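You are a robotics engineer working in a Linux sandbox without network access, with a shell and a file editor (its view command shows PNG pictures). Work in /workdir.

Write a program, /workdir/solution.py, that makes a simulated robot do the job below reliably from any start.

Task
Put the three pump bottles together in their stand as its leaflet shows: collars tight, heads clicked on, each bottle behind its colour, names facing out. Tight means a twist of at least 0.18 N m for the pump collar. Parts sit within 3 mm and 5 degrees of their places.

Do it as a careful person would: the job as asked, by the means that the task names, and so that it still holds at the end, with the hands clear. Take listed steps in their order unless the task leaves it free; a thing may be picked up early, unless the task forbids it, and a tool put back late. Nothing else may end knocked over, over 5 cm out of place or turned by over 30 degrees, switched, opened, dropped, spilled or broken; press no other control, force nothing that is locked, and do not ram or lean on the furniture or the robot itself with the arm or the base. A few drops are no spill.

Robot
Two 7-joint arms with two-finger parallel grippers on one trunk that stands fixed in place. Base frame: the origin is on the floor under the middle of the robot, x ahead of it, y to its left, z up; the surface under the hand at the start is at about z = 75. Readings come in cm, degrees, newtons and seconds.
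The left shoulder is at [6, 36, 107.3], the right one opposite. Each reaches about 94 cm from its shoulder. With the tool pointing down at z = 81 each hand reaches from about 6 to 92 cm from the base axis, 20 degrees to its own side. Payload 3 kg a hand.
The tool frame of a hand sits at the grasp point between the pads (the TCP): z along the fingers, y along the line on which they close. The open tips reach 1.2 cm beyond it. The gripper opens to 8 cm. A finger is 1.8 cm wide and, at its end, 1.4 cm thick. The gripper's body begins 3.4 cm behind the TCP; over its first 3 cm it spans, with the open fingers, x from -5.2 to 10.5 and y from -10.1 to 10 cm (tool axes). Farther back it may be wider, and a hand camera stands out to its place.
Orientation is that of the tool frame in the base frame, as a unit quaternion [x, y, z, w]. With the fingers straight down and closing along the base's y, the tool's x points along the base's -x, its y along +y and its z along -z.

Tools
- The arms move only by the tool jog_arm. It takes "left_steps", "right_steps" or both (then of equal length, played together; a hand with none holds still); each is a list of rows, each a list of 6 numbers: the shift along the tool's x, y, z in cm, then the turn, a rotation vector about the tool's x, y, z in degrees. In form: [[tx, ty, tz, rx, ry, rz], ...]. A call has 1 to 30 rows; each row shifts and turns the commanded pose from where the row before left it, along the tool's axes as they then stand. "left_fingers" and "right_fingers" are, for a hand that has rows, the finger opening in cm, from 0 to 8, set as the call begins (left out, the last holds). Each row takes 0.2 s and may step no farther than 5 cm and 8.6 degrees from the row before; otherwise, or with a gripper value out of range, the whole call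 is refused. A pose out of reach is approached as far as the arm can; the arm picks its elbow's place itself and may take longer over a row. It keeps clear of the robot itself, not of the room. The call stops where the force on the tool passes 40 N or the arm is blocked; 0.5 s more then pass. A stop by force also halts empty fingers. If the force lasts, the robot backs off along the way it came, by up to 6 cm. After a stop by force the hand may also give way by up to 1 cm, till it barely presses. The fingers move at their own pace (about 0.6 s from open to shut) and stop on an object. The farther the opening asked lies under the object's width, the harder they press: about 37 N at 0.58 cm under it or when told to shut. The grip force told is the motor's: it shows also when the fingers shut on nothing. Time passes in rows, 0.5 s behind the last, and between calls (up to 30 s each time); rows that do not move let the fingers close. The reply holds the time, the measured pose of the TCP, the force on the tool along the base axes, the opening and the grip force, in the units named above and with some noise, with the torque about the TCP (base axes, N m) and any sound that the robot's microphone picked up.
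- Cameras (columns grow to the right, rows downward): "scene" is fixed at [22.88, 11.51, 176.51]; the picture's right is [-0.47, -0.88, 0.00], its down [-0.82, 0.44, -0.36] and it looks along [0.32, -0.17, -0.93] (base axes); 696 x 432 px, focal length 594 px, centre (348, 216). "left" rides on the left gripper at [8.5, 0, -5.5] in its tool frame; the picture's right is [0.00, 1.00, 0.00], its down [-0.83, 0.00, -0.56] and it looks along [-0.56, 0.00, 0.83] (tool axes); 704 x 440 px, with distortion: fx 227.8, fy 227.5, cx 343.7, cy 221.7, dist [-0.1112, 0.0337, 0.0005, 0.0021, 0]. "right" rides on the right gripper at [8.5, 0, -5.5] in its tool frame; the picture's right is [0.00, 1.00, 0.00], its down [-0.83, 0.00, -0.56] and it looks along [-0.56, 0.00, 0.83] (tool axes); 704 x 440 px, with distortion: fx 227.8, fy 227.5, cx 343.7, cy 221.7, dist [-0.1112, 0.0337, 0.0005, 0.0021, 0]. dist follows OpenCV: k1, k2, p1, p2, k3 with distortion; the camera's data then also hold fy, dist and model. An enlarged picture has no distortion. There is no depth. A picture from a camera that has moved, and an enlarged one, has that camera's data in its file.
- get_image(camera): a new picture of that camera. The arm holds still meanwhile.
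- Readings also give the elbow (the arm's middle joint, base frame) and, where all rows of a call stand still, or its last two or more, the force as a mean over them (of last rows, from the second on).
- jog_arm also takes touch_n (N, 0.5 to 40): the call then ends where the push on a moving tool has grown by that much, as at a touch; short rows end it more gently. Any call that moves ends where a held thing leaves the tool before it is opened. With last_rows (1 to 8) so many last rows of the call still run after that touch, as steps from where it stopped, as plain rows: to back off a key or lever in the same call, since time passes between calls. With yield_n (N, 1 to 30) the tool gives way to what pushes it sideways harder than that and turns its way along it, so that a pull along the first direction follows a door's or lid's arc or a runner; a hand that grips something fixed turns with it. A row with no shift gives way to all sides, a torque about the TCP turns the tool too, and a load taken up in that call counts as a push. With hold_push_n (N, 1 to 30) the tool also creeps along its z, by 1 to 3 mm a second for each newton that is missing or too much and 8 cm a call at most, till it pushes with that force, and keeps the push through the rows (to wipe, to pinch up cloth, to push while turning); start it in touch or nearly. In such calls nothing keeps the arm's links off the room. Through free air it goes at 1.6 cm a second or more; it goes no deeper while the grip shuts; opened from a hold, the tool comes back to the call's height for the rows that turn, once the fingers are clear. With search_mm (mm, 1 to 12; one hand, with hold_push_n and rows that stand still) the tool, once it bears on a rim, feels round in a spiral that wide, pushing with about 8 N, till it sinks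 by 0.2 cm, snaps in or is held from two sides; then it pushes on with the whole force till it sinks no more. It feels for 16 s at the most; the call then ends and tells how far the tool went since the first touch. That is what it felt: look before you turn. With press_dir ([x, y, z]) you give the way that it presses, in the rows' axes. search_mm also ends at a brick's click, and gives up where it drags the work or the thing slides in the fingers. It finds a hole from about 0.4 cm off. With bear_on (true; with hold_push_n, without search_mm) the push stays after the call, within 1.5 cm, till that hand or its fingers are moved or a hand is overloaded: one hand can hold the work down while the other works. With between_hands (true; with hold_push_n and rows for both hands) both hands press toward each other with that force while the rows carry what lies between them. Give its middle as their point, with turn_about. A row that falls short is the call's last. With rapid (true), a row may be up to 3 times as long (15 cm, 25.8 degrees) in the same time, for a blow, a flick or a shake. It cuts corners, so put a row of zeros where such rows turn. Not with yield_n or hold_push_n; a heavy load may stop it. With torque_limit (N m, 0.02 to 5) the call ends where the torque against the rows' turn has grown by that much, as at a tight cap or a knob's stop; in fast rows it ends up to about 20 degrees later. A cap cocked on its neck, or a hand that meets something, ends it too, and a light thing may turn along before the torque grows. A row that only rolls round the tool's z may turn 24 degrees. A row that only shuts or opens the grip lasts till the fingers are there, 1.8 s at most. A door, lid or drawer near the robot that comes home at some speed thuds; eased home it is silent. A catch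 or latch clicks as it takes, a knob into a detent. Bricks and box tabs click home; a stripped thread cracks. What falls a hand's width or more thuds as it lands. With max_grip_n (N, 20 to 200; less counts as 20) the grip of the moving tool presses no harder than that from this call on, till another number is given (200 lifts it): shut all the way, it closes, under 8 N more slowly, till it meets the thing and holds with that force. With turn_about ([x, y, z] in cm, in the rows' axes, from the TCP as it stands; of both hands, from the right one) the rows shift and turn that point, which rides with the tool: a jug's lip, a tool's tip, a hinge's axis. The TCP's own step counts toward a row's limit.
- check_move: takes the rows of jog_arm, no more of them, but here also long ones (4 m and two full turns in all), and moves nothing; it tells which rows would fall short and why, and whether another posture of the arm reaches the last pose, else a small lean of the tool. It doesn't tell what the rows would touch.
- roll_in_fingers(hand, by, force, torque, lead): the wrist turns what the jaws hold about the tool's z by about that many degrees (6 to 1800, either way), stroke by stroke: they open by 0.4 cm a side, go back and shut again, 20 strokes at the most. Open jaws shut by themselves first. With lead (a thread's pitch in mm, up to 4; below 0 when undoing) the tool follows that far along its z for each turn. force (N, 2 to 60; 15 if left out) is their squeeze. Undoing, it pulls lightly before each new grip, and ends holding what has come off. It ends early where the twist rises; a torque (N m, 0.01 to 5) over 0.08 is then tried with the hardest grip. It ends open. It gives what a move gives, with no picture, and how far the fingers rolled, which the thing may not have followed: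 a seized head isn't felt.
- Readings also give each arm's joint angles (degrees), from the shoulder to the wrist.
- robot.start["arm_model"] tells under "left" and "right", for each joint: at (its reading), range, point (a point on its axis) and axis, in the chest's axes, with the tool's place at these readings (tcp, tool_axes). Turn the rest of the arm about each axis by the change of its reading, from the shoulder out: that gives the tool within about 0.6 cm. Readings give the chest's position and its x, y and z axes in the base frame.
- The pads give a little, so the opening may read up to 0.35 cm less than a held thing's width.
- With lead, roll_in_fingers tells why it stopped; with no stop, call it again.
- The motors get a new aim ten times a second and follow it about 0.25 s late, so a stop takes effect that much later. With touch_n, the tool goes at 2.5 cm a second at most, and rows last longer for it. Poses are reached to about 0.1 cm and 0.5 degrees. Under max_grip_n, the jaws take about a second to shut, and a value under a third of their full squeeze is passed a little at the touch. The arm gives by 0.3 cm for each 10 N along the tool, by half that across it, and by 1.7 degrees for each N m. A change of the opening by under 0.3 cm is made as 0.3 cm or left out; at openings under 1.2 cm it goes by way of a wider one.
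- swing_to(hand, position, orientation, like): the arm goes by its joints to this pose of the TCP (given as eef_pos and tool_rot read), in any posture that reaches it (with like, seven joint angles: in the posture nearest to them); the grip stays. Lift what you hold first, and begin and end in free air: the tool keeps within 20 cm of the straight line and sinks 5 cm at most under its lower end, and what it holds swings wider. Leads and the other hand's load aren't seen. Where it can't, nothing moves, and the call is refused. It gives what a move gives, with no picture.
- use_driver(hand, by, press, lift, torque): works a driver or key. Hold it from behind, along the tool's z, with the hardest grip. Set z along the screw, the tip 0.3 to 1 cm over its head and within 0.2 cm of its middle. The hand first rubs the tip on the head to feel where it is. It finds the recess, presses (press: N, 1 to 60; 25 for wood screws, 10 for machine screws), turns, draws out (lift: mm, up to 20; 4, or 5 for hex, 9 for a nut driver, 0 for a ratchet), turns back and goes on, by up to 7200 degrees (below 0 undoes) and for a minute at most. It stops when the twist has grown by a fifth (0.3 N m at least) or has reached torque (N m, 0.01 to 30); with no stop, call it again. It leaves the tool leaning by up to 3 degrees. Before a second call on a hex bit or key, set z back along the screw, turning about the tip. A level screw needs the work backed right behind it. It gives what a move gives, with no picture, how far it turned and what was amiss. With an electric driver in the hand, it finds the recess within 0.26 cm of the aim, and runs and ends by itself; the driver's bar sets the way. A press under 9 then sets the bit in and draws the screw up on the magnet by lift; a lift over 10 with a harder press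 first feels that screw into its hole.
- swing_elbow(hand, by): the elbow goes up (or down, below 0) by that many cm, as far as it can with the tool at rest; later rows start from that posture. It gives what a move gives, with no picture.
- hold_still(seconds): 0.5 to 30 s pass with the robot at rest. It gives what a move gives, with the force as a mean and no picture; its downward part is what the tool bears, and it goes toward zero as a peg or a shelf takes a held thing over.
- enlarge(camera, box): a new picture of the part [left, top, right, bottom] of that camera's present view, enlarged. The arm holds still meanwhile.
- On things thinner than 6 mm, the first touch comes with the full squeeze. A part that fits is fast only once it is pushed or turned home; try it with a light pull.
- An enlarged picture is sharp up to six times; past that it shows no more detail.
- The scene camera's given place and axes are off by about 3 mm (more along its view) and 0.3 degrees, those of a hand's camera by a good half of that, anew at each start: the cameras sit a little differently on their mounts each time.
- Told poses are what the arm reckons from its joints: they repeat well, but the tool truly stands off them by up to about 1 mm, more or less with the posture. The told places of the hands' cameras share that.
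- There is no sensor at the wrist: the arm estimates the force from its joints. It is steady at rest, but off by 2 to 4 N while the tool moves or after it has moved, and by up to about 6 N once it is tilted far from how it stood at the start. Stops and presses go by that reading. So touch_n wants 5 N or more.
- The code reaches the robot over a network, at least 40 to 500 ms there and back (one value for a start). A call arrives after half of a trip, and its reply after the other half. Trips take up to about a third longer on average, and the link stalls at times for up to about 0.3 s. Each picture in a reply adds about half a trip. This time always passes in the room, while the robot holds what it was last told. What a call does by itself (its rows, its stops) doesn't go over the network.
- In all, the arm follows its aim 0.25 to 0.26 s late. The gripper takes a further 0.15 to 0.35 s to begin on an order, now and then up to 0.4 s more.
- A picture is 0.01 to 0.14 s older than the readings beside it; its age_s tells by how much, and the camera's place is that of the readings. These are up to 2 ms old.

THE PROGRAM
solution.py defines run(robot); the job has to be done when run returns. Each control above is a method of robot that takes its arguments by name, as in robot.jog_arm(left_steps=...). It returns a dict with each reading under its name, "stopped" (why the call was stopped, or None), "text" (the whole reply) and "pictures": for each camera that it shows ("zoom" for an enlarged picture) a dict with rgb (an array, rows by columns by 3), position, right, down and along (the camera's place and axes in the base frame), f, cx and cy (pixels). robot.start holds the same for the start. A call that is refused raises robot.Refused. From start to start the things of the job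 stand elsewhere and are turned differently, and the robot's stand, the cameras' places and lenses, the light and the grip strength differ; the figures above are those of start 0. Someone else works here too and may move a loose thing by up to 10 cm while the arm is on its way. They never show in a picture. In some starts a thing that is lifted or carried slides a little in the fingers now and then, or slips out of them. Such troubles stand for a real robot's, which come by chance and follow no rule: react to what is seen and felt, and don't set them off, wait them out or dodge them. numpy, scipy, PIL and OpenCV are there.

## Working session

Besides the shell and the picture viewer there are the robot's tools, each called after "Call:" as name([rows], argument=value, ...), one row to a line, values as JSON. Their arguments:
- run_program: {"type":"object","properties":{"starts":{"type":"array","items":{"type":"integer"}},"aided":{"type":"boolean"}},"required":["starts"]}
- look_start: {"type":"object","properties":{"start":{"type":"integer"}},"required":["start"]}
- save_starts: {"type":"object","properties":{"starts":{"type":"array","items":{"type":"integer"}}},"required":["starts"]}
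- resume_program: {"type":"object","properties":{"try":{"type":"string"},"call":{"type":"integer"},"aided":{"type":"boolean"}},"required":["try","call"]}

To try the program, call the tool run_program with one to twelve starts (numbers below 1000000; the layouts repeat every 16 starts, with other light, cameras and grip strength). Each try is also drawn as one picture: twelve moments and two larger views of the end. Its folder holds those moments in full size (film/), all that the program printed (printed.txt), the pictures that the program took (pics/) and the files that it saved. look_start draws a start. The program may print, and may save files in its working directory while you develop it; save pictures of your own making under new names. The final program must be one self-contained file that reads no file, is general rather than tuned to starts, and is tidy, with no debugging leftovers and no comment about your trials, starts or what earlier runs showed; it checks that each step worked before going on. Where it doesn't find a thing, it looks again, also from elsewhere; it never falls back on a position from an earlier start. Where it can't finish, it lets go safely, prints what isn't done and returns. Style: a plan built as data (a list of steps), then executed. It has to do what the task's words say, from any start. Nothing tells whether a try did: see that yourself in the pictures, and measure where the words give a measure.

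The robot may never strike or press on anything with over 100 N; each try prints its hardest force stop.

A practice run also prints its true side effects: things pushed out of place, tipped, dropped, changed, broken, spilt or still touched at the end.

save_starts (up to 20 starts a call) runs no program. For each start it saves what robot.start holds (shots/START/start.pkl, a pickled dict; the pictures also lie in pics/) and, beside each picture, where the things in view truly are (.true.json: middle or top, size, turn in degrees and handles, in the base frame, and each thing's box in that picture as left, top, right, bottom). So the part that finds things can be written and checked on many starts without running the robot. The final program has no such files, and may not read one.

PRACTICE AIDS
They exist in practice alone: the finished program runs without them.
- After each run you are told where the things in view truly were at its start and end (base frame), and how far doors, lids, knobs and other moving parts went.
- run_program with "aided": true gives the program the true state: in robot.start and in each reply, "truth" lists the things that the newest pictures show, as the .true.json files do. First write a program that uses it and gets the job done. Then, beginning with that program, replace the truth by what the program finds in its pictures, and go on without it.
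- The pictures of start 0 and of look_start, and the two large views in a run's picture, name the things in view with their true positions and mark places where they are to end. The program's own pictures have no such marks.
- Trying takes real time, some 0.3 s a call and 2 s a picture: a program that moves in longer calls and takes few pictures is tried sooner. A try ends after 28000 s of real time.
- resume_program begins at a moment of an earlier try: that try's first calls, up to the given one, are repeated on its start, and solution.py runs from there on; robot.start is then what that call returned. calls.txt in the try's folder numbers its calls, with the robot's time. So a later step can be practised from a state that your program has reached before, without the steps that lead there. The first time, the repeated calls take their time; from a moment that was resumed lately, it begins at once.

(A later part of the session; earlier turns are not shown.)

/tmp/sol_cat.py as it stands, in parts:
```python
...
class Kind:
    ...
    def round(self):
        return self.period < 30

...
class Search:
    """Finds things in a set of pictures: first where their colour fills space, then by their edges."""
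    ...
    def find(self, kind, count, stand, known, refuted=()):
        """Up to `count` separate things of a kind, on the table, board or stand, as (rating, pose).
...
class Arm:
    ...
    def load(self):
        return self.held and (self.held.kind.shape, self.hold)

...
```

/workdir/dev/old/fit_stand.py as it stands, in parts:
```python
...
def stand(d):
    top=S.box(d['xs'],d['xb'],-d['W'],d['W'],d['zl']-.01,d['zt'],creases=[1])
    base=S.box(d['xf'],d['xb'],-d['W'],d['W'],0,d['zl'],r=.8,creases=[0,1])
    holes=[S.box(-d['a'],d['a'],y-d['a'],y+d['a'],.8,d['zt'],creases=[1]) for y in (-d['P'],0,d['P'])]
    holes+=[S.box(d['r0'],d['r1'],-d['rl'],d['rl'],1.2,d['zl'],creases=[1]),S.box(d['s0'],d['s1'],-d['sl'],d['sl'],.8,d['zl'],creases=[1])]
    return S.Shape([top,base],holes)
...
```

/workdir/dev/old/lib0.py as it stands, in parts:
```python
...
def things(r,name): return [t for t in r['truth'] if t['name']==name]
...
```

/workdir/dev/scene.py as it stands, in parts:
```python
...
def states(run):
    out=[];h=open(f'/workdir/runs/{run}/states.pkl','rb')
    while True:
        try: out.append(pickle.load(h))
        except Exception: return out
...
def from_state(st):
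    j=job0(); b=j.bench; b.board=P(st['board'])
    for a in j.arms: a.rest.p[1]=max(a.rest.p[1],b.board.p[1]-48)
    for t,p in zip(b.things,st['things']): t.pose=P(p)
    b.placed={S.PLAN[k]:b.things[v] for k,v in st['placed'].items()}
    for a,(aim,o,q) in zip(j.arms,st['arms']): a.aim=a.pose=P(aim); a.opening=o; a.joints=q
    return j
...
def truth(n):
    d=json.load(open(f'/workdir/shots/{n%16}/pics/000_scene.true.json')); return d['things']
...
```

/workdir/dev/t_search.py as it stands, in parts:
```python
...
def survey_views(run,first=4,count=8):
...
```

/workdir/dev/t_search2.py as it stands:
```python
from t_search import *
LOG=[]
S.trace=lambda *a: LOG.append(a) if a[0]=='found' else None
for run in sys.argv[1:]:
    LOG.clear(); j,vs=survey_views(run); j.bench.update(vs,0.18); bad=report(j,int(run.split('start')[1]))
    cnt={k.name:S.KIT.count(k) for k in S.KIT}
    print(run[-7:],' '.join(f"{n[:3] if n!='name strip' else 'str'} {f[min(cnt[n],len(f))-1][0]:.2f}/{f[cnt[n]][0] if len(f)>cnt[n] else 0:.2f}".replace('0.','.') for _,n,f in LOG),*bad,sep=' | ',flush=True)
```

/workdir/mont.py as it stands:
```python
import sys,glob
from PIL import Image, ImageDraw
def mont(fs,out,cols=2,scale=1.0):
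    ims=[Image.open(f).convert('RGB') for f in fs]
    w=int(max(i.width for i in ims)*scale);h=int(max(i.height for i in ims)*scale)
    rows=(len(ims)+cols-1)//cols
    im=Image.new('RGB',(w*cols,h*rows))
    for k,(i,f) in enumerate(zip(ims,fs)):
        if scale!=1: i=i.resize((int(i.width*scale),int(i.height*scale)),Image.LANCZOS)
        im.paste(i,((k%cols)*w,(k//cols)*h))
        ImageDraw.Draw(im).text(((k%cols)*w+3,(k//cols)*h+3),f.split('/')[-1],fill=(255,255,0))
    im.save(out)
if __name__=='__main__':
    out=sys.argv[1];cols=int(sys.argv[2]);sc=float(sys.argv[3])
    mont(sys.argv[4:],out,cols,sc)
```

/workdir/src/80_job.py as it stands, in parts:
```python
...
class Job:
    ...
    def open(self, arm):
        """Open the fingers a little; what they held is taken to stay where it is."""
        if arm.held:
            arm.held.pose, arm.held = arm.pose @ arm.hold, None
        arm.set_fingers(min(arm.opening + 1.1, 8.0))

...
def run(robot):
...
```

```bash
cd /workdir && cat > dev/slips.py <<'E'
import pickle,glob,sys,numpy as np
def replies(r):
    h=open(r+'/replies.pkl','rb')
    while True:
        try: yield pickle.load(h)
        except Exception: return
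for r in sorted(sum((glob.glob(f'/workdir/runs/{p}*') for p in sys.argv[1:]),[])):
    R=list(replies(r)) if glob.glob(r+'/replies.pkl') else []
    for n,(name,kw,q) in enumerate(R):
        if 'left the tool' in (q.get('stopped') or ''):
            s='left' if 'left hand' in q['stopped'] else 'right'
            k=max(i for i in range(n) if R[i][1].get(s+'_fingers')==0.0)
            print(r[-12:],n,s,'t since grip %.1f'%(q['time_s']-R[k][2]['time_s']),'w/f before',[(R[i][2][s+'_grip_width'],R[i][2][s+'_finger_force']) for i in range(n-3,n+1) if s+'_grip_width' in R[i][2]],'rows',len(kw[s+'_steps']),'step %.1f'%np.linalg.norm(kw[s+'_steps'][0][:3]),q['stopped'][11:17], q['text'][-90:].replace('\n','|') if 'sound' in q['text'] else '')
E
python3 dev/slips.py 02[1-8] 03 | cut -c1-250
```

```text
/021_start32 768 left t since grip 24.3 w/f before [(0.68, 41.5), (0.68, 41.2), (0.0, 33.1)] rows 4 step 2.8 row 3  
/021_start34 123 left t since grip 2.2 w/f before [(4.28, 0.0), (2.67, 31.4), (2.75, 0.2), (0.0, 23.4)] rows 5 step 2.9 row 1  
/022_start33 86 left t since grip 1.3 w/f before [(4.34, 0.0), (4.34, 0.0), (2.57, 43.2), (0.0, 33.8)] rows 3 step 0.8 row 3  
/024_start65 430 left t since grip 1.7 w/f before [(2.81, 0.0), (1.15, 35.1), (0.33, 0.0), (0.0, 25.7)] rows 2 step 1.6 row 1  
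/024_start70 439 left t since grip 29.9 w/f before [(1.15, 28.9), (0.0, 22.6)] rows 9 step 2.7 row 6  
/024_start79 1056 left t since grip 1.7 w/f before [(2.0, 0.0), (2.0, 0.0), (0.33, 25.5), (0.0, 19.9)] rows 3 step 0.8 row 3  
/025_start84 339 left t since grip 2.3 w/f before [(1.15, 33.1), (1.15, 33.1), (0.0, 25.4)] rows 2 step 1.7 row 2  
/025_start95 1138 right t since grip 1.3 w/f before [(1.76, 0.1), (1.76, 0.1), (0.24, 22.8), (0.0, 18.3)] rows 3 step 0.8 row 3  
/026_start95 126 left t since grip 1.4 w/f before [(4.28, 0.1), (4.28, 0.2), (2.68, 23.1), (1.68, 0.1)] rows 3 step 0.8 row 3  
028_start114 127 left t since grip 2.9 w/f before [(2.65, 41.3), (2.65, 40.7), (0.0, 32.0)] rows 5 step 2.8 row 4  
028_start118 965 right t since grip 3.9 w/f before [(3.39, 44.6), (3.39, 45.0), (0.0, 32.5)] rows 11 step 2.9 row 7  
028_start120 662 right t since grip 4.9 w/f before [(3.3, 40.7), (3.3, 40.3), (0.85, 0.0)] rows 10 step 2.9 row 6  
030_start137 621 left t since grip 4.0 w/f before [(0.72, 28.2), (0.72, 27.8), (0.0, 20.0)] rows 12 step 3.0 row 6  
030_start139 84 left t since grip 1.1 w/f before [(4.36, 0.0), (4.36, 0.0), (2.66, 38.2), (0.0, 26.3)] rows 3 step 0.8 row 3  
030_start139 1097 left t since grip 2.5 w/f before [(0.22, 37.9), (0.22, 38.3), (0.0, 29.2)] rows 2 step 2.0 row 2  
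030_start141 308 right t since grip 1.3 w/f before [(3.55, 0.0), (3.55, 0.0), (1.84, 31.2), (0.0, 21.1)] rows 7 step 1.0 row 4  
030_start142 133 left t since grip 1.1 w/f before [(4.26, 0.0), (4.26, 0.1), (2.66, 31.7), (0.0, 24.6)] rows 3 step 0.8 row 3  
030_start142 1088 right t since grip 3.4 w/f before [(0.26, 31.5), (0.26, 30.5), (0.0, 24.1)] rows 5 step 2.8 row 4  
030_start143 44 left t since grip 1.8 w/f before [(4.29, 0.0), (4.29, 0.1), (2.67, 38.1), (0.0, 27.6)] rows 3 step 0.8 row 3  
031_start131 337 left t since grip 2.4 w/f before [(0.33, 30.4), (0.33, 30.2), (0.0, 21.1)] rows 5 step 2.4 row 3  
031_start131 385 left t since grip 1.5 w/f before [(2.01, 0.1), (2.01, 0.1), (0.33, 30.5), (0.0, 22.7)] rows 3 step 0.8 row 3  
031_start131 447 left t since grip 2.4 w/f before [(0.33, 29.9), (0.33, 29.8), (0.0, 24.2)] rows 5 step 2.4 row 4  
031_start141 118 left t since grip 4.6 w/f before [(2.67, 30.5), (2.67, 30.7), (0.0, 23.9)] rows 9 step 2.9 row 4  
```

```bash
cd /workdir && grep -E "strip|stage" runs/031_start112/log.txt | cut -c1-200 | head; ls runs/031_start138/pics | sed -n '88,104p' | tr '\n' ' '; python3 mont.py v/a.png 3 0.8 runs/031_start112/film/*{00,03,11}*.* $(ls runs/031_start138/pics/*zoom*.png runs/031_start138/pics/*zoom*.jpg 2>/dev/null | sed -n '44,49p')
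```

```text
[26 p12 24s] found name strip [(0.68, [43.4, 15.9, 76.3], 1), (0.4, [43.3, 11.7, 76.2], 1)]
[305 p108 459s] blockers drip tray ['name strip']
[307 p108 476s] stage name strip <[43.45 15.74 76.74] yaw -0.1 lean 0.0> to <[66.98 18.49 76.26] yaw 0.0 lean 0.0> left 0.00
[321 p111 490s] relocated name strip <[43.59 15.93 76.05] yaw -0.1 lean 0.3> moved [ 0.14  0.19 -0.69] 0 0.97 [vs truth [ 0.08 -0.08 -0.15] yaw 0 tilt 0]
[329 p111 499s] gripped name strip 0.34 [0.5 0.7 1.8]
[334 p112 505s] hold name strip kept [ 0.1   0.   -0.05] 0.62 slid [ 0.03  0.   -0.01] 0.37 [0.98 0.99] [vs truth [ 0.14 -0.06  0.06] yaw 0 tilt 1]
[377 p128 567s] found name strip [(0.6, [66.6, 18.5, 76.6], 90), (0.34, [66.6, 13.1, 76.5], 89)]
241_zoom.png 248_zoom.json 248_zoom.png 251_zoom.json 251_zoom.png 254_zoom.json 254_zoom.png 256_zoom.json 256_zoom.png 259_zoom.json 259_zoom.png 261_zoom.json 261_zoom.png 264_zoom.json 264_zoom.png 266_zoom.json 266_zoom.png 
```

View /workdir/v/a.png

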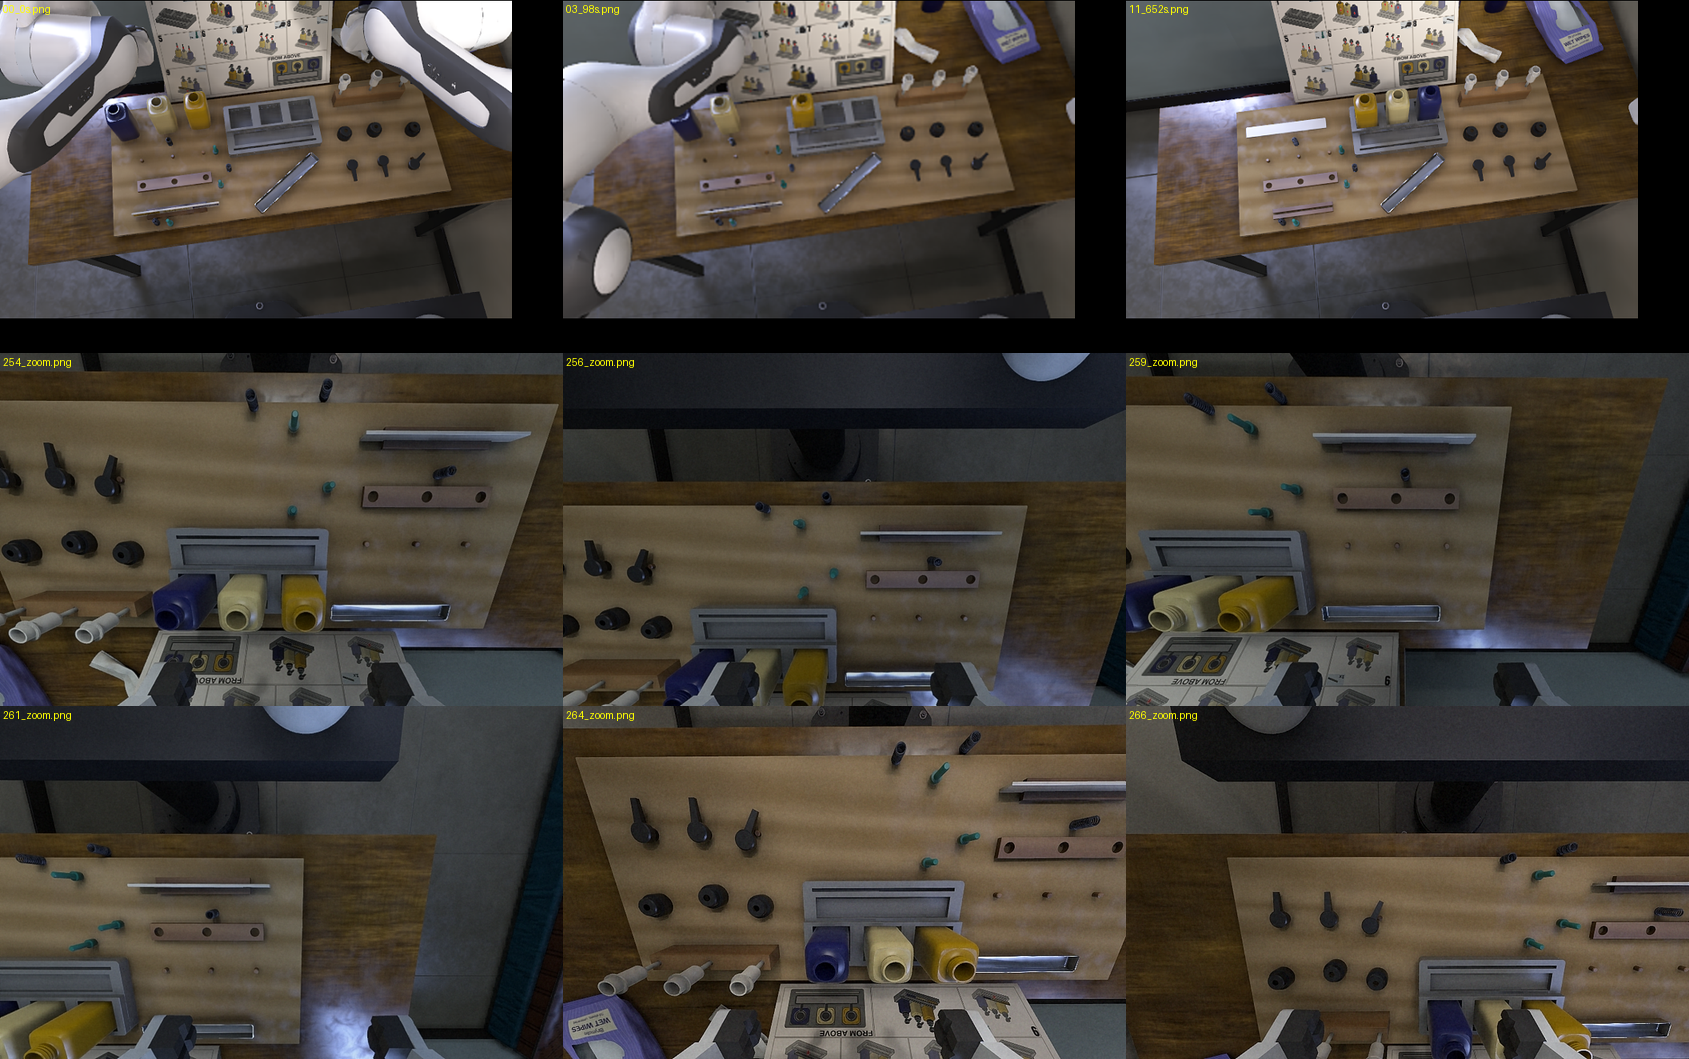

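```bash
cd /workdir && cat dev/ts.sh; cat dev/t_search.py 2>/dev/null | cut -c1-260; cat dev/cases.py | cut -c1-220; sed -n '76,110p' dev/rec.py | cut -c1-240
```

```text
cd /workdir
(./py dev/t_search2.py 023_start{48,49,50,51,52,53} 022_start{33,37} > /tmp/a.txt 2>&1 & ./py dev/t_search2.py 023_start{54,55,56,57,58,59} 022_start{39,42} > /tmp/b.txt 2>&1; wait); cat /tmp/a.txt /tmp/b.txt | cut -c1-290
"""re-run the first survey of some runs offline and compare with the truth"""
from cases import *
import time
def survey_views(run,first=4,count=8):
    R=replies(run); fake=Fake(); fake.start=R[0][2]
    for k in('left','right'): fake.start['pictures'][k]['rgb']=np.zeros((440,704,3))
    j=S.Job(fake); out=[]; n=0
    for name,kw,r in R[1:]:
        if name=='enlarge':
            arm=j.arms[kw['camera']=='right']; pic=loaded(r); n+=1
            class Rb:
                def enlarge(s,**k): return {'pictures':{'zoom':pic}}
            arm.robot=Rb()
            if n<=first and not arm.calibrated: arm.calibrated=arm.calibrate(); continue
            out.append((n,arm.enlarge((0,0,1,1)),r.get('truth')))
            if n>=first+count: break
        elif 'left_eef_pos' in r:
            for a in j.arms: a.read(r)
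    j.bench.board=S.find_board([v for n,v,_ in out if n<=4])[0]
    return j,[v for n,v,_ in out if n>first]
def report(j,n):
    T=list(truth(n)); bad=[]
    for th in j.bench.things[1:]:
        if not th.pose: bad.append(f'{th.kind.name} MISSING'); continue
        tt=[t for t in T if t['name']==cases_N.get(th.kind.name,'pump '+th.kind.name)]
        if not tt or th.kind.name in('collar','head'): continue
        t=min(tt,key=lambda t:np.linalg.norm(th.middle-t['centre'])); e=th.middle-t['centre']
        if np.linalg.norm(e)>0.45 or abs(th.pose.lean-t['tilt'])>8: bad.append(f"{th.kind.name} {th.middle.round(1)} err {e.round(1)} lean {th.pose.lean:.0f}/{t['tilt']}")
    return bad
from cases import _N as cases_N
if __name__=='__main__':
  for run in sys.argv[1:]:
    j,vs=survey_views(run); t=time.time(); j.bench.update(vs,0.18)
    print(run,'board',j.bench.board.p.round(2),f'{time.time()-t:.0f}s',*report(j,int(run.split('start')[1])),sep=' | ',flush=True)
from scene import *
def load(run):
    R=replies(run); Z=[r for n,k,r in R if n=='enlarge']; out=[];h=open(f'/workdir/runs/{run}/cases.pkl','rb')
    while True:
        try: c=pickle.load(h); c['Z']=Z; c['run']=run; out.append(c)
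        except Exception: return out
def bodies(L): return [(eval(n,vars(S)),P(p)) for n,p in L]
def views(c): return [S.View(loaded(c['Z'][v['index']-1]),P(v['camera']),bodies(v['screens'])) for v in c['views']]
KINDS={k.name:k for k in S.KIT}
_N={'amber bottle':'refill bottle','cream bottle':'refill bottle','blue bottle':'refill bottle','drip tray':'drip tray','name strip':'name strip'}
def true_of(c,pose):
    kind=KINDS[c['kind']]; m=pose(kind.shape.middle); tt=[t for t in c['truth'] or [] if t['name']==_N.get(kind.name,'pump '+kind.name)]
    if not tt: return None
    t=min(tt,key=lambda t:np.linalg.norm(m-t['centre'])); return t if np.linalg.norm(m-t['centre'])<1.5 else None
def _state(job,tag):
    b=job.bench
    if not _SF: _SF.append(open('states.pkl','wb'))
    _pickle.dump(dict(tag=tag,n=_STATE['n'],board=_P(b.board),things=[_P(t.pose) for t in b.things],placed={PLAN.index(k):b.things.index(t) for k,t in b.placed.items()},
        arms=[(_P(a.aim),a.opening,a.joints) for a in job.arms]),_SF[0]); _SF[0].flush()
_do=Job.do
def _do2(s,step):
    _state(s,('do',PLAN.index(step)))
    try: return _do(s,step)
    except Trouble as t:
        _state(s,('trouble',PLAN.index(step),str(t))); raise
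Job.do=_do2
```

```bash
cd /workdir && cat > dev/t_tray.py <<'E'
from t_search2 import *
import dataclasses
def trial(run,first):
    j,vs=survey_views(run,4,first-4+8); vs=vs[-8:]; b=j.bench
    st=[s for s in states(run) if s['tag'][1]==(0 if first==4 else 18)][0]; b2=from_state(st).bench
    out=''
    for paints in (("white","grey"),("white","grey","steel"),("white","grey","steel","dark")):
        k=dataclasses.replace(S.TRAY_KIND,paints=paints); s=S.Search(vs,b2.board)
        known=[t.body for t in b2.things[1:] if t.pose and (first>4 and t.kind is not S.TRAY_KIND or t.kind in(S.AMBER,S.CREAM,S.BLUE))]
        f=s.find(k,2,[b2.stand.body],known)
        out+=' | '+' '.join('%.2f@%s'%(q,p.p[:2].round().astype(int).tolist()) for q,p in f)
    print(run[4:],[t['centre'][:2] for t in truth(int(run.split('start')[1])) if t['name']=='drip tray'],out,flush=True)
for a in sys.argv[1:]:
    r,f=a.split(':'); trial(r,int(f))
E
(./py dev/t_tray.py 031_start138:43 030_start{130,131,133,134,136}:4 > /tmp/a.txt 2>&1 & ./py dev/t_tray.py 030_start{137,138,139,140,141,142,143}:4 > /tmp/b.txt 2>&1; wait); cat /tmp/a.txt /tmp/b.txt | cut -c1-200
```

```text
Traceback (most recent call last):
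  File "/workdir/dev/t_tray.py", line 1, in <module>
    from t_search2 import *
  File "/workdir/dev/t_search2.py", line 5, in <module>
    LOG.clear(); j,vs=survey_views(run); j.bench.update(vs,0.18); bad=report(j,int(run.split('start')[1]))
                      ~~~~~~~~~~~~^^^^^
  File "/workdir/dev/t_search.py", line 5, in survey_views
    R=replies(run); fake=Fake(); fake.start=R[0][2]
  File "/workdir/dev/tools.py", line 29, in replies
    out=[];f=open(f'/workdir/runs/{run}/replies.pkl','rb'); zs=iter(sorted(glob.glob(f'/workdir/runs/{run}/pics/*_zoom.png'),key=lambda p:int(os.path.basename(p).split('_')[0])))
             ~~~~^^^^^^^^^^^^^^^^^^^^^^^^^^^^^^^^^^^^^^^^^
FileNotFoundError: [Errno 2] No such file or directory: '/workdir/runs/031_start138:43/replies.pkl'
Traceback (most recent call last):
  File "/workdir/dev/t_tray.py", line 1, in <module>
    from t_search2 import *
  File "/workdir/dev/t_search2.py", line 5, in <module>
    LOG.clear(); j,vs=survey_views(run); j.bench.update(vs,0.18); bad=report(j,int(run.split('start')[1]))
                      ~~~~~~~~~~~~^^^^^
  File "/workdir/dev/t_search.py", line 5, in survey_views
    R=replies(run); fake=Fake(); fake.start=R[0][2]
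  File "/workdir/dev/tools.py", line 29, in replies
    out=[];f=open(f'/workdir/runs/{run}/replies.pkl','rb'); zs=iter(sorted(glob.glob(f'/workdir/runs/{run}/pics/*_zoom.png'),key=lambda p:int(os.path.basename(p).split('_')[0])))
             ~~~~^^^^^^^^^^^^^^^^^^^^^^^^^^^^^^^^^^^^^^^^^
FileNotFoundError: [Errno 2] No such file or directory: '/workdir/runs/030_start137:4/replies.pkl'
```

```bash
cd /workdir && sed -i 's/from t_search2/from t_search/' dev/t_tray.py && (./py dev/t_tray.py 031_start138:43 030_start{130,131,133,134,136}:4 > /tmp/a.txt 2>&1 & ./py dev/t_tray.py 030_start{137,138,139,140,141,142,143}:4 > /tmp/b.txt 2>&1; wait); cat /tmp/a.txt /tmp/b.txt | cut -c1-200
```

```text
start138 [[36.0, -4.0]]  | 0.27@[63, 12] 0.19@[64, -1] | 0.47@[58, 18] 0.30@[58, 13] | 0.51@[58, 18] 0.21@[35, 21]
start130 [[42.3, -1.3]]  | 0.75@[42, -1] 0.45@[43, -5] | 0.79@[42, -1] 0.47@[43, -5] | 0.79@[42, -1] 0.39@[43, -6]
start131 [[44.0, -5.6]]  | 0.63@[44, -6] 0.40@[46, -8] | 0.66@[44, -6] 0.42@[46, -8] | 0.70@[44, -6] 0.28@[47, -9]
start133 [[35.2, -3.3]]  | 0.67@[35, -3] 0.40@[35, 0] | 0.70@[35, -3] 0.41@[35, 0] | 0.69@[35, -3] 0.24@[39, 26]
start134 [[56.0, 1.0]]  | 0.65@[56, 1] 0.36@[56, -4] | 0.67@[56, 1] 0.37@[56, -4] | 0.67@[56, 1] 0.37@[56, -4]
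start136 [[56.3, -13.0]]  | 0.72@[56, -13] 0.42@[56, -9] | 0.74@[56, -13] 0.43@[56, -9] | 0.72@[56, -13] 0.43@[56, -10]
start137 [[43.9, -18.1]]  | 0.61@[44, -18] 0.35@[74, -22] | 0.70@[44, -18] 0.35@[74, -22] | 0.74@[44, -18] 0.37@[46, -24]
start138 [[36.0, -4.0]]  | 0.64@[36, -4] 0.37@[36, 0] | 0.68@[36, -4] 0.37@[36, 0] | 0.64@[36, -4] 0.34@[36, -9]
start139 [[38.6, 2.7]]  | 0.75@[39, 3] 0.45@[38, 7] | 0.79@[39, 3] 0.48@[38, 7] | 0.80@[39, 3] 0.49@[38, 7]
start140 [[39.3, -7.7]]  | 0.68@[39, -8] 0.35@[38, -12] | 0.76@[39, -8] 0.40@[38, -12] | 0.77@[39, -8] 0.38@[38, -13]
start141 [[40.7, -6.6]]  | 0.68@[41, -6] 0.37@[43, -3] | 0.73@[41, -7] 0.36@[43, -2] | 0.75@[41, -6] 0.20@[44, -2]
start142 [[40.4, 0.8]]  | 0.64@[40, 1] 0.35@[41, -3] | 0.70@[40, 1] 0.38@[41, -3] | 0.67@[40, 1] 0.22@[73, 5]
start143 [[33.4, -6.6]]  | 0.39@[69, -12] 0.36@[33, -6] | 0.50@[33, -6] 0.38@[69, -12] | 0.47@[33, -6] 0.38@[69, -12]
```

```bash
cd /workdir && sed -n '20,39p' dev/rec.py | cut -c1-220; tail -12 dev/rec.py | cut -c1-200; grep -n "_run\b\|def run" dev/rec.py; sed -n 1,60p src/30_vision.py
```

```text
def trace(*a):
    global _LOG
    if _LOG is None: _LOG=open('log.txt','w',buffering=1)
    np.set_printoptions(precision=2,suppress=True,linewidth=200,legacy='1.25')
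    print(f"[{_STATE['n']} p{_STATE['pic']} {_STATE['t']:.0f}s]",*[f'{x:.2f}' if isinstance(x,float) else (f'<{x.p} yaw {x.yaw:.1f} lean {x.lean:.1f}>' if isinstance(x,Pose) else x) for x in a],file=_LOG)
_run=run
def run(robot):
    t=_time.process_time()
    try: _run(_Rec(robot))
    except Exception:
        trace(_tb.format_exc()); raise
    trace('cpu',_time.process_time()-t)
_NAMES={'amber bottle':'refill bottle','cream bottle':'refill bottle','blue bottle':'refill bottle','drip tray':'drip tray','name strip':'name strip'}
def compare(kind,pose):
    c=pose(kind.shape.middle); tt=[t for t in _STATE['truth'] or [] if t['name']==_NAMES.get(kind.name,'pump '+kind.name)]
    if not tt: return ''
    t=min(tt,key=lambda t:np.linalg.norm(c-t['centre'])); e=c-t['centre']
    return f"[vs truth {e.round(2)} yaw {t['yaw']+90:.0f} tilt {t['tilt']}]" if np.linalg.norm(e)<3 else ''
def sketch(views,items,label):
    ims=[]
def _state(job,tag):
    b=job.bench
    if not _SF: _SF.append(open('states.pkl','wb'))
    _pickle.dump(dict(tag=tag,n=_STATE['n'],board=_P(b.board),things=[_P(t.pose) for t in b.things],placed={PLAN.index(k):b.things.index(t) for k,t in b.placed.items()},
        arms=[(_P(a.aim),a.opening,a.joints) for a in job.arms]),_SF[0]); _SF[0].flush()
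_do=Job.do
def _do2(s,step):
    _state(s,('do',PLAN.index(step)))
    try: return _do(s,step)
    except Trouble as t:
        _state(s,('trouble',PLAN.index(step),str(t))); raise
Job.do=_do2
25:_run=run
26:def run(robot):
28:    try: _run(_Rec(robot))


# ---------------------------------------------------------------- pictures and model fitting

# An enlarged picture draws things a little smaller than its stated focal length says.
FOCAL_SCALE = 0.994


def camera_of(picture):
    u, _, v = np.linalg.svd(np.column_stack([picture[k] for k in ("right", "down", "along")]))
    return Pose(picture["position"], u @ v)


class View:
    """An undistorted picture with its camera's pose; `screens` are the bodies that block the sight."""

    def __init__(self, picture, camera, screens=()):
        self.rgb = np.asarray(picture["rgb"], np.float32)
        self.camera = camera
        self.f = FOCAL_SCALE * picture["f"]
        self.centre = np.array([picture["cx"], picture["cy"]], float) - 0.5
        self.size = np.array(self.rgb.shape[1::-1])
        self.screens = list(screens)
        self._smooth, self._tensor = {}, {}

    def behind(self, bodies):
        view = copy.copy(self)
        view.screens = self.screens + list(bodies)
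        return view

    def project(self, points):
        local = (np.asarray(points, float) - self.camera.p) @ self.camera.R
        return local[..., :2] / np.maximum(local[..., 2:], 0.5) * self.f + self.centre

    def scale(self, point):
        """Pixels per cm at a point."""
        return self.f / max((point - self.camera.p) @ self.camera.R[:, 2], 1.0)

    def shows(self, points, border=3):
        pixels = self.project(points)
        seen = np.all((pixels >= border) & (pixels <= self.size - 1 - border), axis=-1)
        seen &= (points - self.camera.p) @ self.camera.R[:, 2] > 1
        for shape, pose in self.screens:
            back = pose.inverse()
            seen &= ~shape.hides(back(points), back(self.camera.p))
        return seen

    def smooth(self, blur):
        if blur not in self._smooth:
            self._smooth[blur] = cv2.GaussianBlur(self.rgb, (0, 0), blur)
        return self._smooth[blur]

    def colours(self, pixels, blur=1.0):
        image, where = self.smooth(blur), np.moveaxis(np.asarray(pixels)[..., ::-1], -1, 0)
        return np.stack([map_coordinates(image[..., c], where, order=1, mode="nearest") for c in range(3)], axis=-1)

    def tensor(self, blur):
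        """Per pixel, the three terms that give the squared relative contrast in any direction."""
        if blur not in self._tensor:
            image = self.smooth(blur)
```

```bash
cd /workdir; ls; wc -l src/*.py; cat build.sh; cat src/40_kinds.py
```

```text
build.sh
dev
lg.sh
mont.py
pics
py
runs
shots
solution.py
src
start0
v
   232 src/10_geometry.py
    78 src/20_models.py
   243 src/30_vision.py
   130 src/40_kinds.py
   162 src/50_search.py
   233 src/60_arm.py
   183 src/65_plan.py
   242 src/70_routes.py
   581 src/80_job.py
  2084 total
#!/bin/bash
# dev build by default; "final" strips the trace lines
cd /workdir
if [ "$1" = final ]; then cat src/*.py | grep -v -E '^\s*(trace|sketch)\(' > solution.py; else cat src/*.py dev/rec.py $1 > solution.py; fi
python3 -c "import ast;ast.parse(open('solution.py').read())" && wc -l solution.py


# ---------------------------------------------------------------- the kinds of parts

# Lightness, blueness and greenness against the board's wood: means, then spreads.
PAINTS = {"board": ((0.0, 0.0, 0.0), (0.35, 0.08, 0.022)),
          "shade": ((-0.6, 0.03, 0.0), (0.3, 0.13, 0.035)),
          "table": ((-0.4, -0.4, 0.08), (0.4, 0.2, 0.06)),
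          "holder": ((-0.1, 0.0, -0.08), (0.35, 0.12, 0.03)),
          "dark": ((-0.9, 0.45, -0.08), (0.4, 0.2, 0.05)),
          "steel": ((-0.72, 0.57, -0.11), (0.3, 0.15, 0.03)),
          "grey": ((-0.1, 0.45, -0.07), (0.35, 0.13, 0.03)),
          "white": ((0.7, 0.42, -0.06), (0.35, 0.13, 0.03)),
          "amber": ((-0.5, -1.35, 0.56), (0.35, 0.45, 0.2)),
          "cream": ((0.05, -0.08, 0.085), (0.35, 0.11, 0.028)),
          "blue": ((-0.8, 0.65, -0.29), (0.4, 0.3, 0.09)),
          "teal": ((-0.4, 1.0, 0.28), (0.4, 0.3, 0.12))}

DOWN = np.diag([-1.0, 1.0, -1.0])


def hand_at(place, yaw=0.0, tilt=0.0):
    """A tool pose: fingers down and camera toward the robot, then tilted (camera up) and turned."""
    return Pose(place, turn(Z, yaw) @ DOWN @ turn(Y, tilt))


@dataclass(frozen=True, eq=False)
class Grip:
    """A tool pose in a part's frame. Grips that cost 3 or more serve only to stand a fallen part up."""
    tool: Pose
    width: float
    cost: float

    def fits(self, opening):
        return max(self.width - 0.45, 0.07) < opening < self.width + 0.3


def grips_across(width, level, spins=(0,), tilts=(0,), cost=0.0):
    """Grips across a part's axis that bring the lowest corner of the fingers down to a level."""
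    grips = []
    for spin, tilt in product(spins, tilts):
        lean = math.radians(tilt)
        corner = 0.65 * abs(math.cos(lean)) + 0.9 * abs(math.sin(lean))
        for back in (0.0, 0.3, 0.6, 0.75) if tilt else (0.0,):
            pads = hand_at((0, 0, level + corner), spin, tilt) @ Pose((0, 0, -0.6))
            aside = turn(Z, spin) @ X * math.copysign(back, tilt)
            grips.append(Grip(pads.shifted(aside), width, cost + abs(tilt) / 30 + back))
    return grips


def grips_on_ends(length, cost):
    """Grips on the two ends of a thin rod."""
    return [Grip(Pose((-0.85, aside, length / 2), np.column_stack([end * Y, end * Z, X])), length, cost + abs(aside))
            for end in (1, -1) for aside in (0, 0.5, -0.5)]


def grips_on_wall(width, x, z, tilts, palm):
    """Grips on a long wall near its ends, with the hand leaning out so that its body begins at y = `palm`."""
    return [Grip(hand_at((x, end * (palm - turn(X, tilt)[1] @ (0, -1.9, -3.4)), z), 90 * end, tilt), width, abs(tilt - tilts[0]) / 10)
            for end in (1, -1) for tilt in tilts]


@dataclass(frozen=True, eq=False)
class Kind:
    """`period` is the turn about its axis after which it is the same; `rests` are the ways it can lie on a flat top."""
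    name: str
    shape: Shape
    paints: tuple
    period: float
    rests: tuple
    grips: tuple = ()
    leans: tuple = ()       # further ways it may be found, propped on something
    stands: bool = True     # whether it can stand upright by itself
    crisp: bool = True      # whether its ends are sharp enough to show how it has swung in the fingers

    @property
    def round(self):
        return self.period < 30

    @property
    def long(self):
        return self.shape.radius > 8

    def likenesses(self, pose):
        return [pose @ Pose(R=turn(Z, spin)) for spin in np.arange(0, 360, self.period)]

    def nearest_rest(self, pose):
        """The way to lie on a flat top that is nearest to a pose, and the angle between the two."""
        R, up = min(((like.R, like.R @ rest[2]) for like in self.likenesses(pose) for rest in self.rests),
                    key=lambda pair: round(angle_between(pair[1], Z), 3))
        return swing(up, Z) @ R, angle_between(up, Z)


def tipped(axis, *angles):
    return tuple(turn(axis, angle) for angle in angles)


SLANTS = (0, 15, -15, 30, -30, 45, -45, 55, -55)
ALL_ROUND = tuple(range(-165, 181, 15))
SIDEWAYS = (60, 75, 90, 105, -75, -90, -105)
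BOTTLE_GRIPS = (*grips_across(2.72, 11.05, range(0, 90, 15), SLANTS[:5]), *grips_across(5.2, 7.5, tilts=ALL_ROUND, cost=3))

STAND_KIND = Kind("stand", STAND, ("grey", "white"), 360, tipped(Y, 0))
AMBER, CREAM, BLUE = (Kind(f"{paint} bottle", BOTTLE, (paint,), 90, tipped(Y, 0, 90), BOTTLE_GRIPS)
                      for paint in ("amber", "cream", "blue"))
CHAMBER_KIND = Kind("chamber", CHAMBER, ("white", "grey"), 15, tipped(Y, 0, 85),
                    (*grips_across(1.95, 11.75, tilts=SLANTS), *grips_across(1.95, 9.2, tilts=ALL_ROUND, cost=3),
                     *grips_across(0.6, 5.0, tilts=SIDEWAYS, cost=4), *grips_across(0.6, 1.5, tilts=SIDEWAYS, cost=4)),
                    tipped(Y, 30, 60), stands=False)
SPRING_KIND = Kind("spring", SPRING, ("dark", "steel", "grey"), 15, tipped(Y, 0, 90),
                   (*grips_across(1.24, 1.75, tilts=(*SLANTS, 63)), *grips_across(1.24, 0.7, tilts=ALL_ROUND, cost=3),
                    *grips_across(1.24, 1.6, tilts=SIDEWAYS, cost=5), *grips_across(1.24, -0.4, tilts=SIDEWAYS, cost=5),
                    *grips_on_ends(3.0, cost=10)),
                   tipped(Y, 30, 60), crisp=False)
PISTON_KIND = Kind("piston", PISTON, ("teal",), 15, tipped(Y, 0, 95, 180),
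                   (*grips_across(0.8, 2.5, tilts=(*SLANTS, 63)), *grips_across(1.38, 0.1, tilts=ALL_ROUND, cost=3)), tipped(Y, 30, 60))
COLLAR_KIND = Kind("collar", COLLAR, ("dark", "steel", "grey"), 15, tipped(Y, 0, 90, 180),
                   (*grips_across(3.5, 1.1), *grips_across(3.5, 0.3, tilts=ALL_ROUND, cost=3),
                    *grips_across(2.64, 1.85, tilts=SLANTS, cost=3.5)))
HEAD_KIND = Kind("head", HEAD, ("dark", "steel", "grey"), 360, tipped(Y, 0, 180),
                 (*grips_across(2.6, 0.85, (0, 180)), *grips_across(2.6, 0.85, (30, -30, 150, -150), cost=0.5),
                  *grips_across(2.6, 0.6, tilts=ALL_ROUND, cost=3)), tipped(Y, -20) + tipped(X, 90, -90))
TRAY_KIND = Kind("drip tray", TRAY, ("white", "grey"), 180, tipped(Y, 0, 90),
                 (*grips_on_wall(0.3, -1.25, 2.48, (55, 52, 57), 10.42), Grip(hand_at((0, 0, 1.7), 90), 2.8, 3),
                  *(Grip(grip.tool.shifted(9.35 * Y), 0.3, grip.cost) for grip in grips_across(0.3, 0.7, (0, 180), SLANTS[:5], cost=3.5))),
                 tipped(Y, 25))
STRIP_KIND = Kind("name strip", STRIP, ("white", "grey"), 360, tipped(Y, 0, 90),
                  grips_on_wall(0.4, 0, 3.5, (50, 45, 55), 10.7))
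KIT = (STAND_KIND, AMBER, BLUE, CREAM, TRAY_KIND, STRIP_KIND,
       *3 * [CHAMBER_KIND], *3 * [PISTON_KIND], *3 * [COLLAR_KIND], *3 * [HEAD_KIND], *3 * [SPRING_KIND])
```

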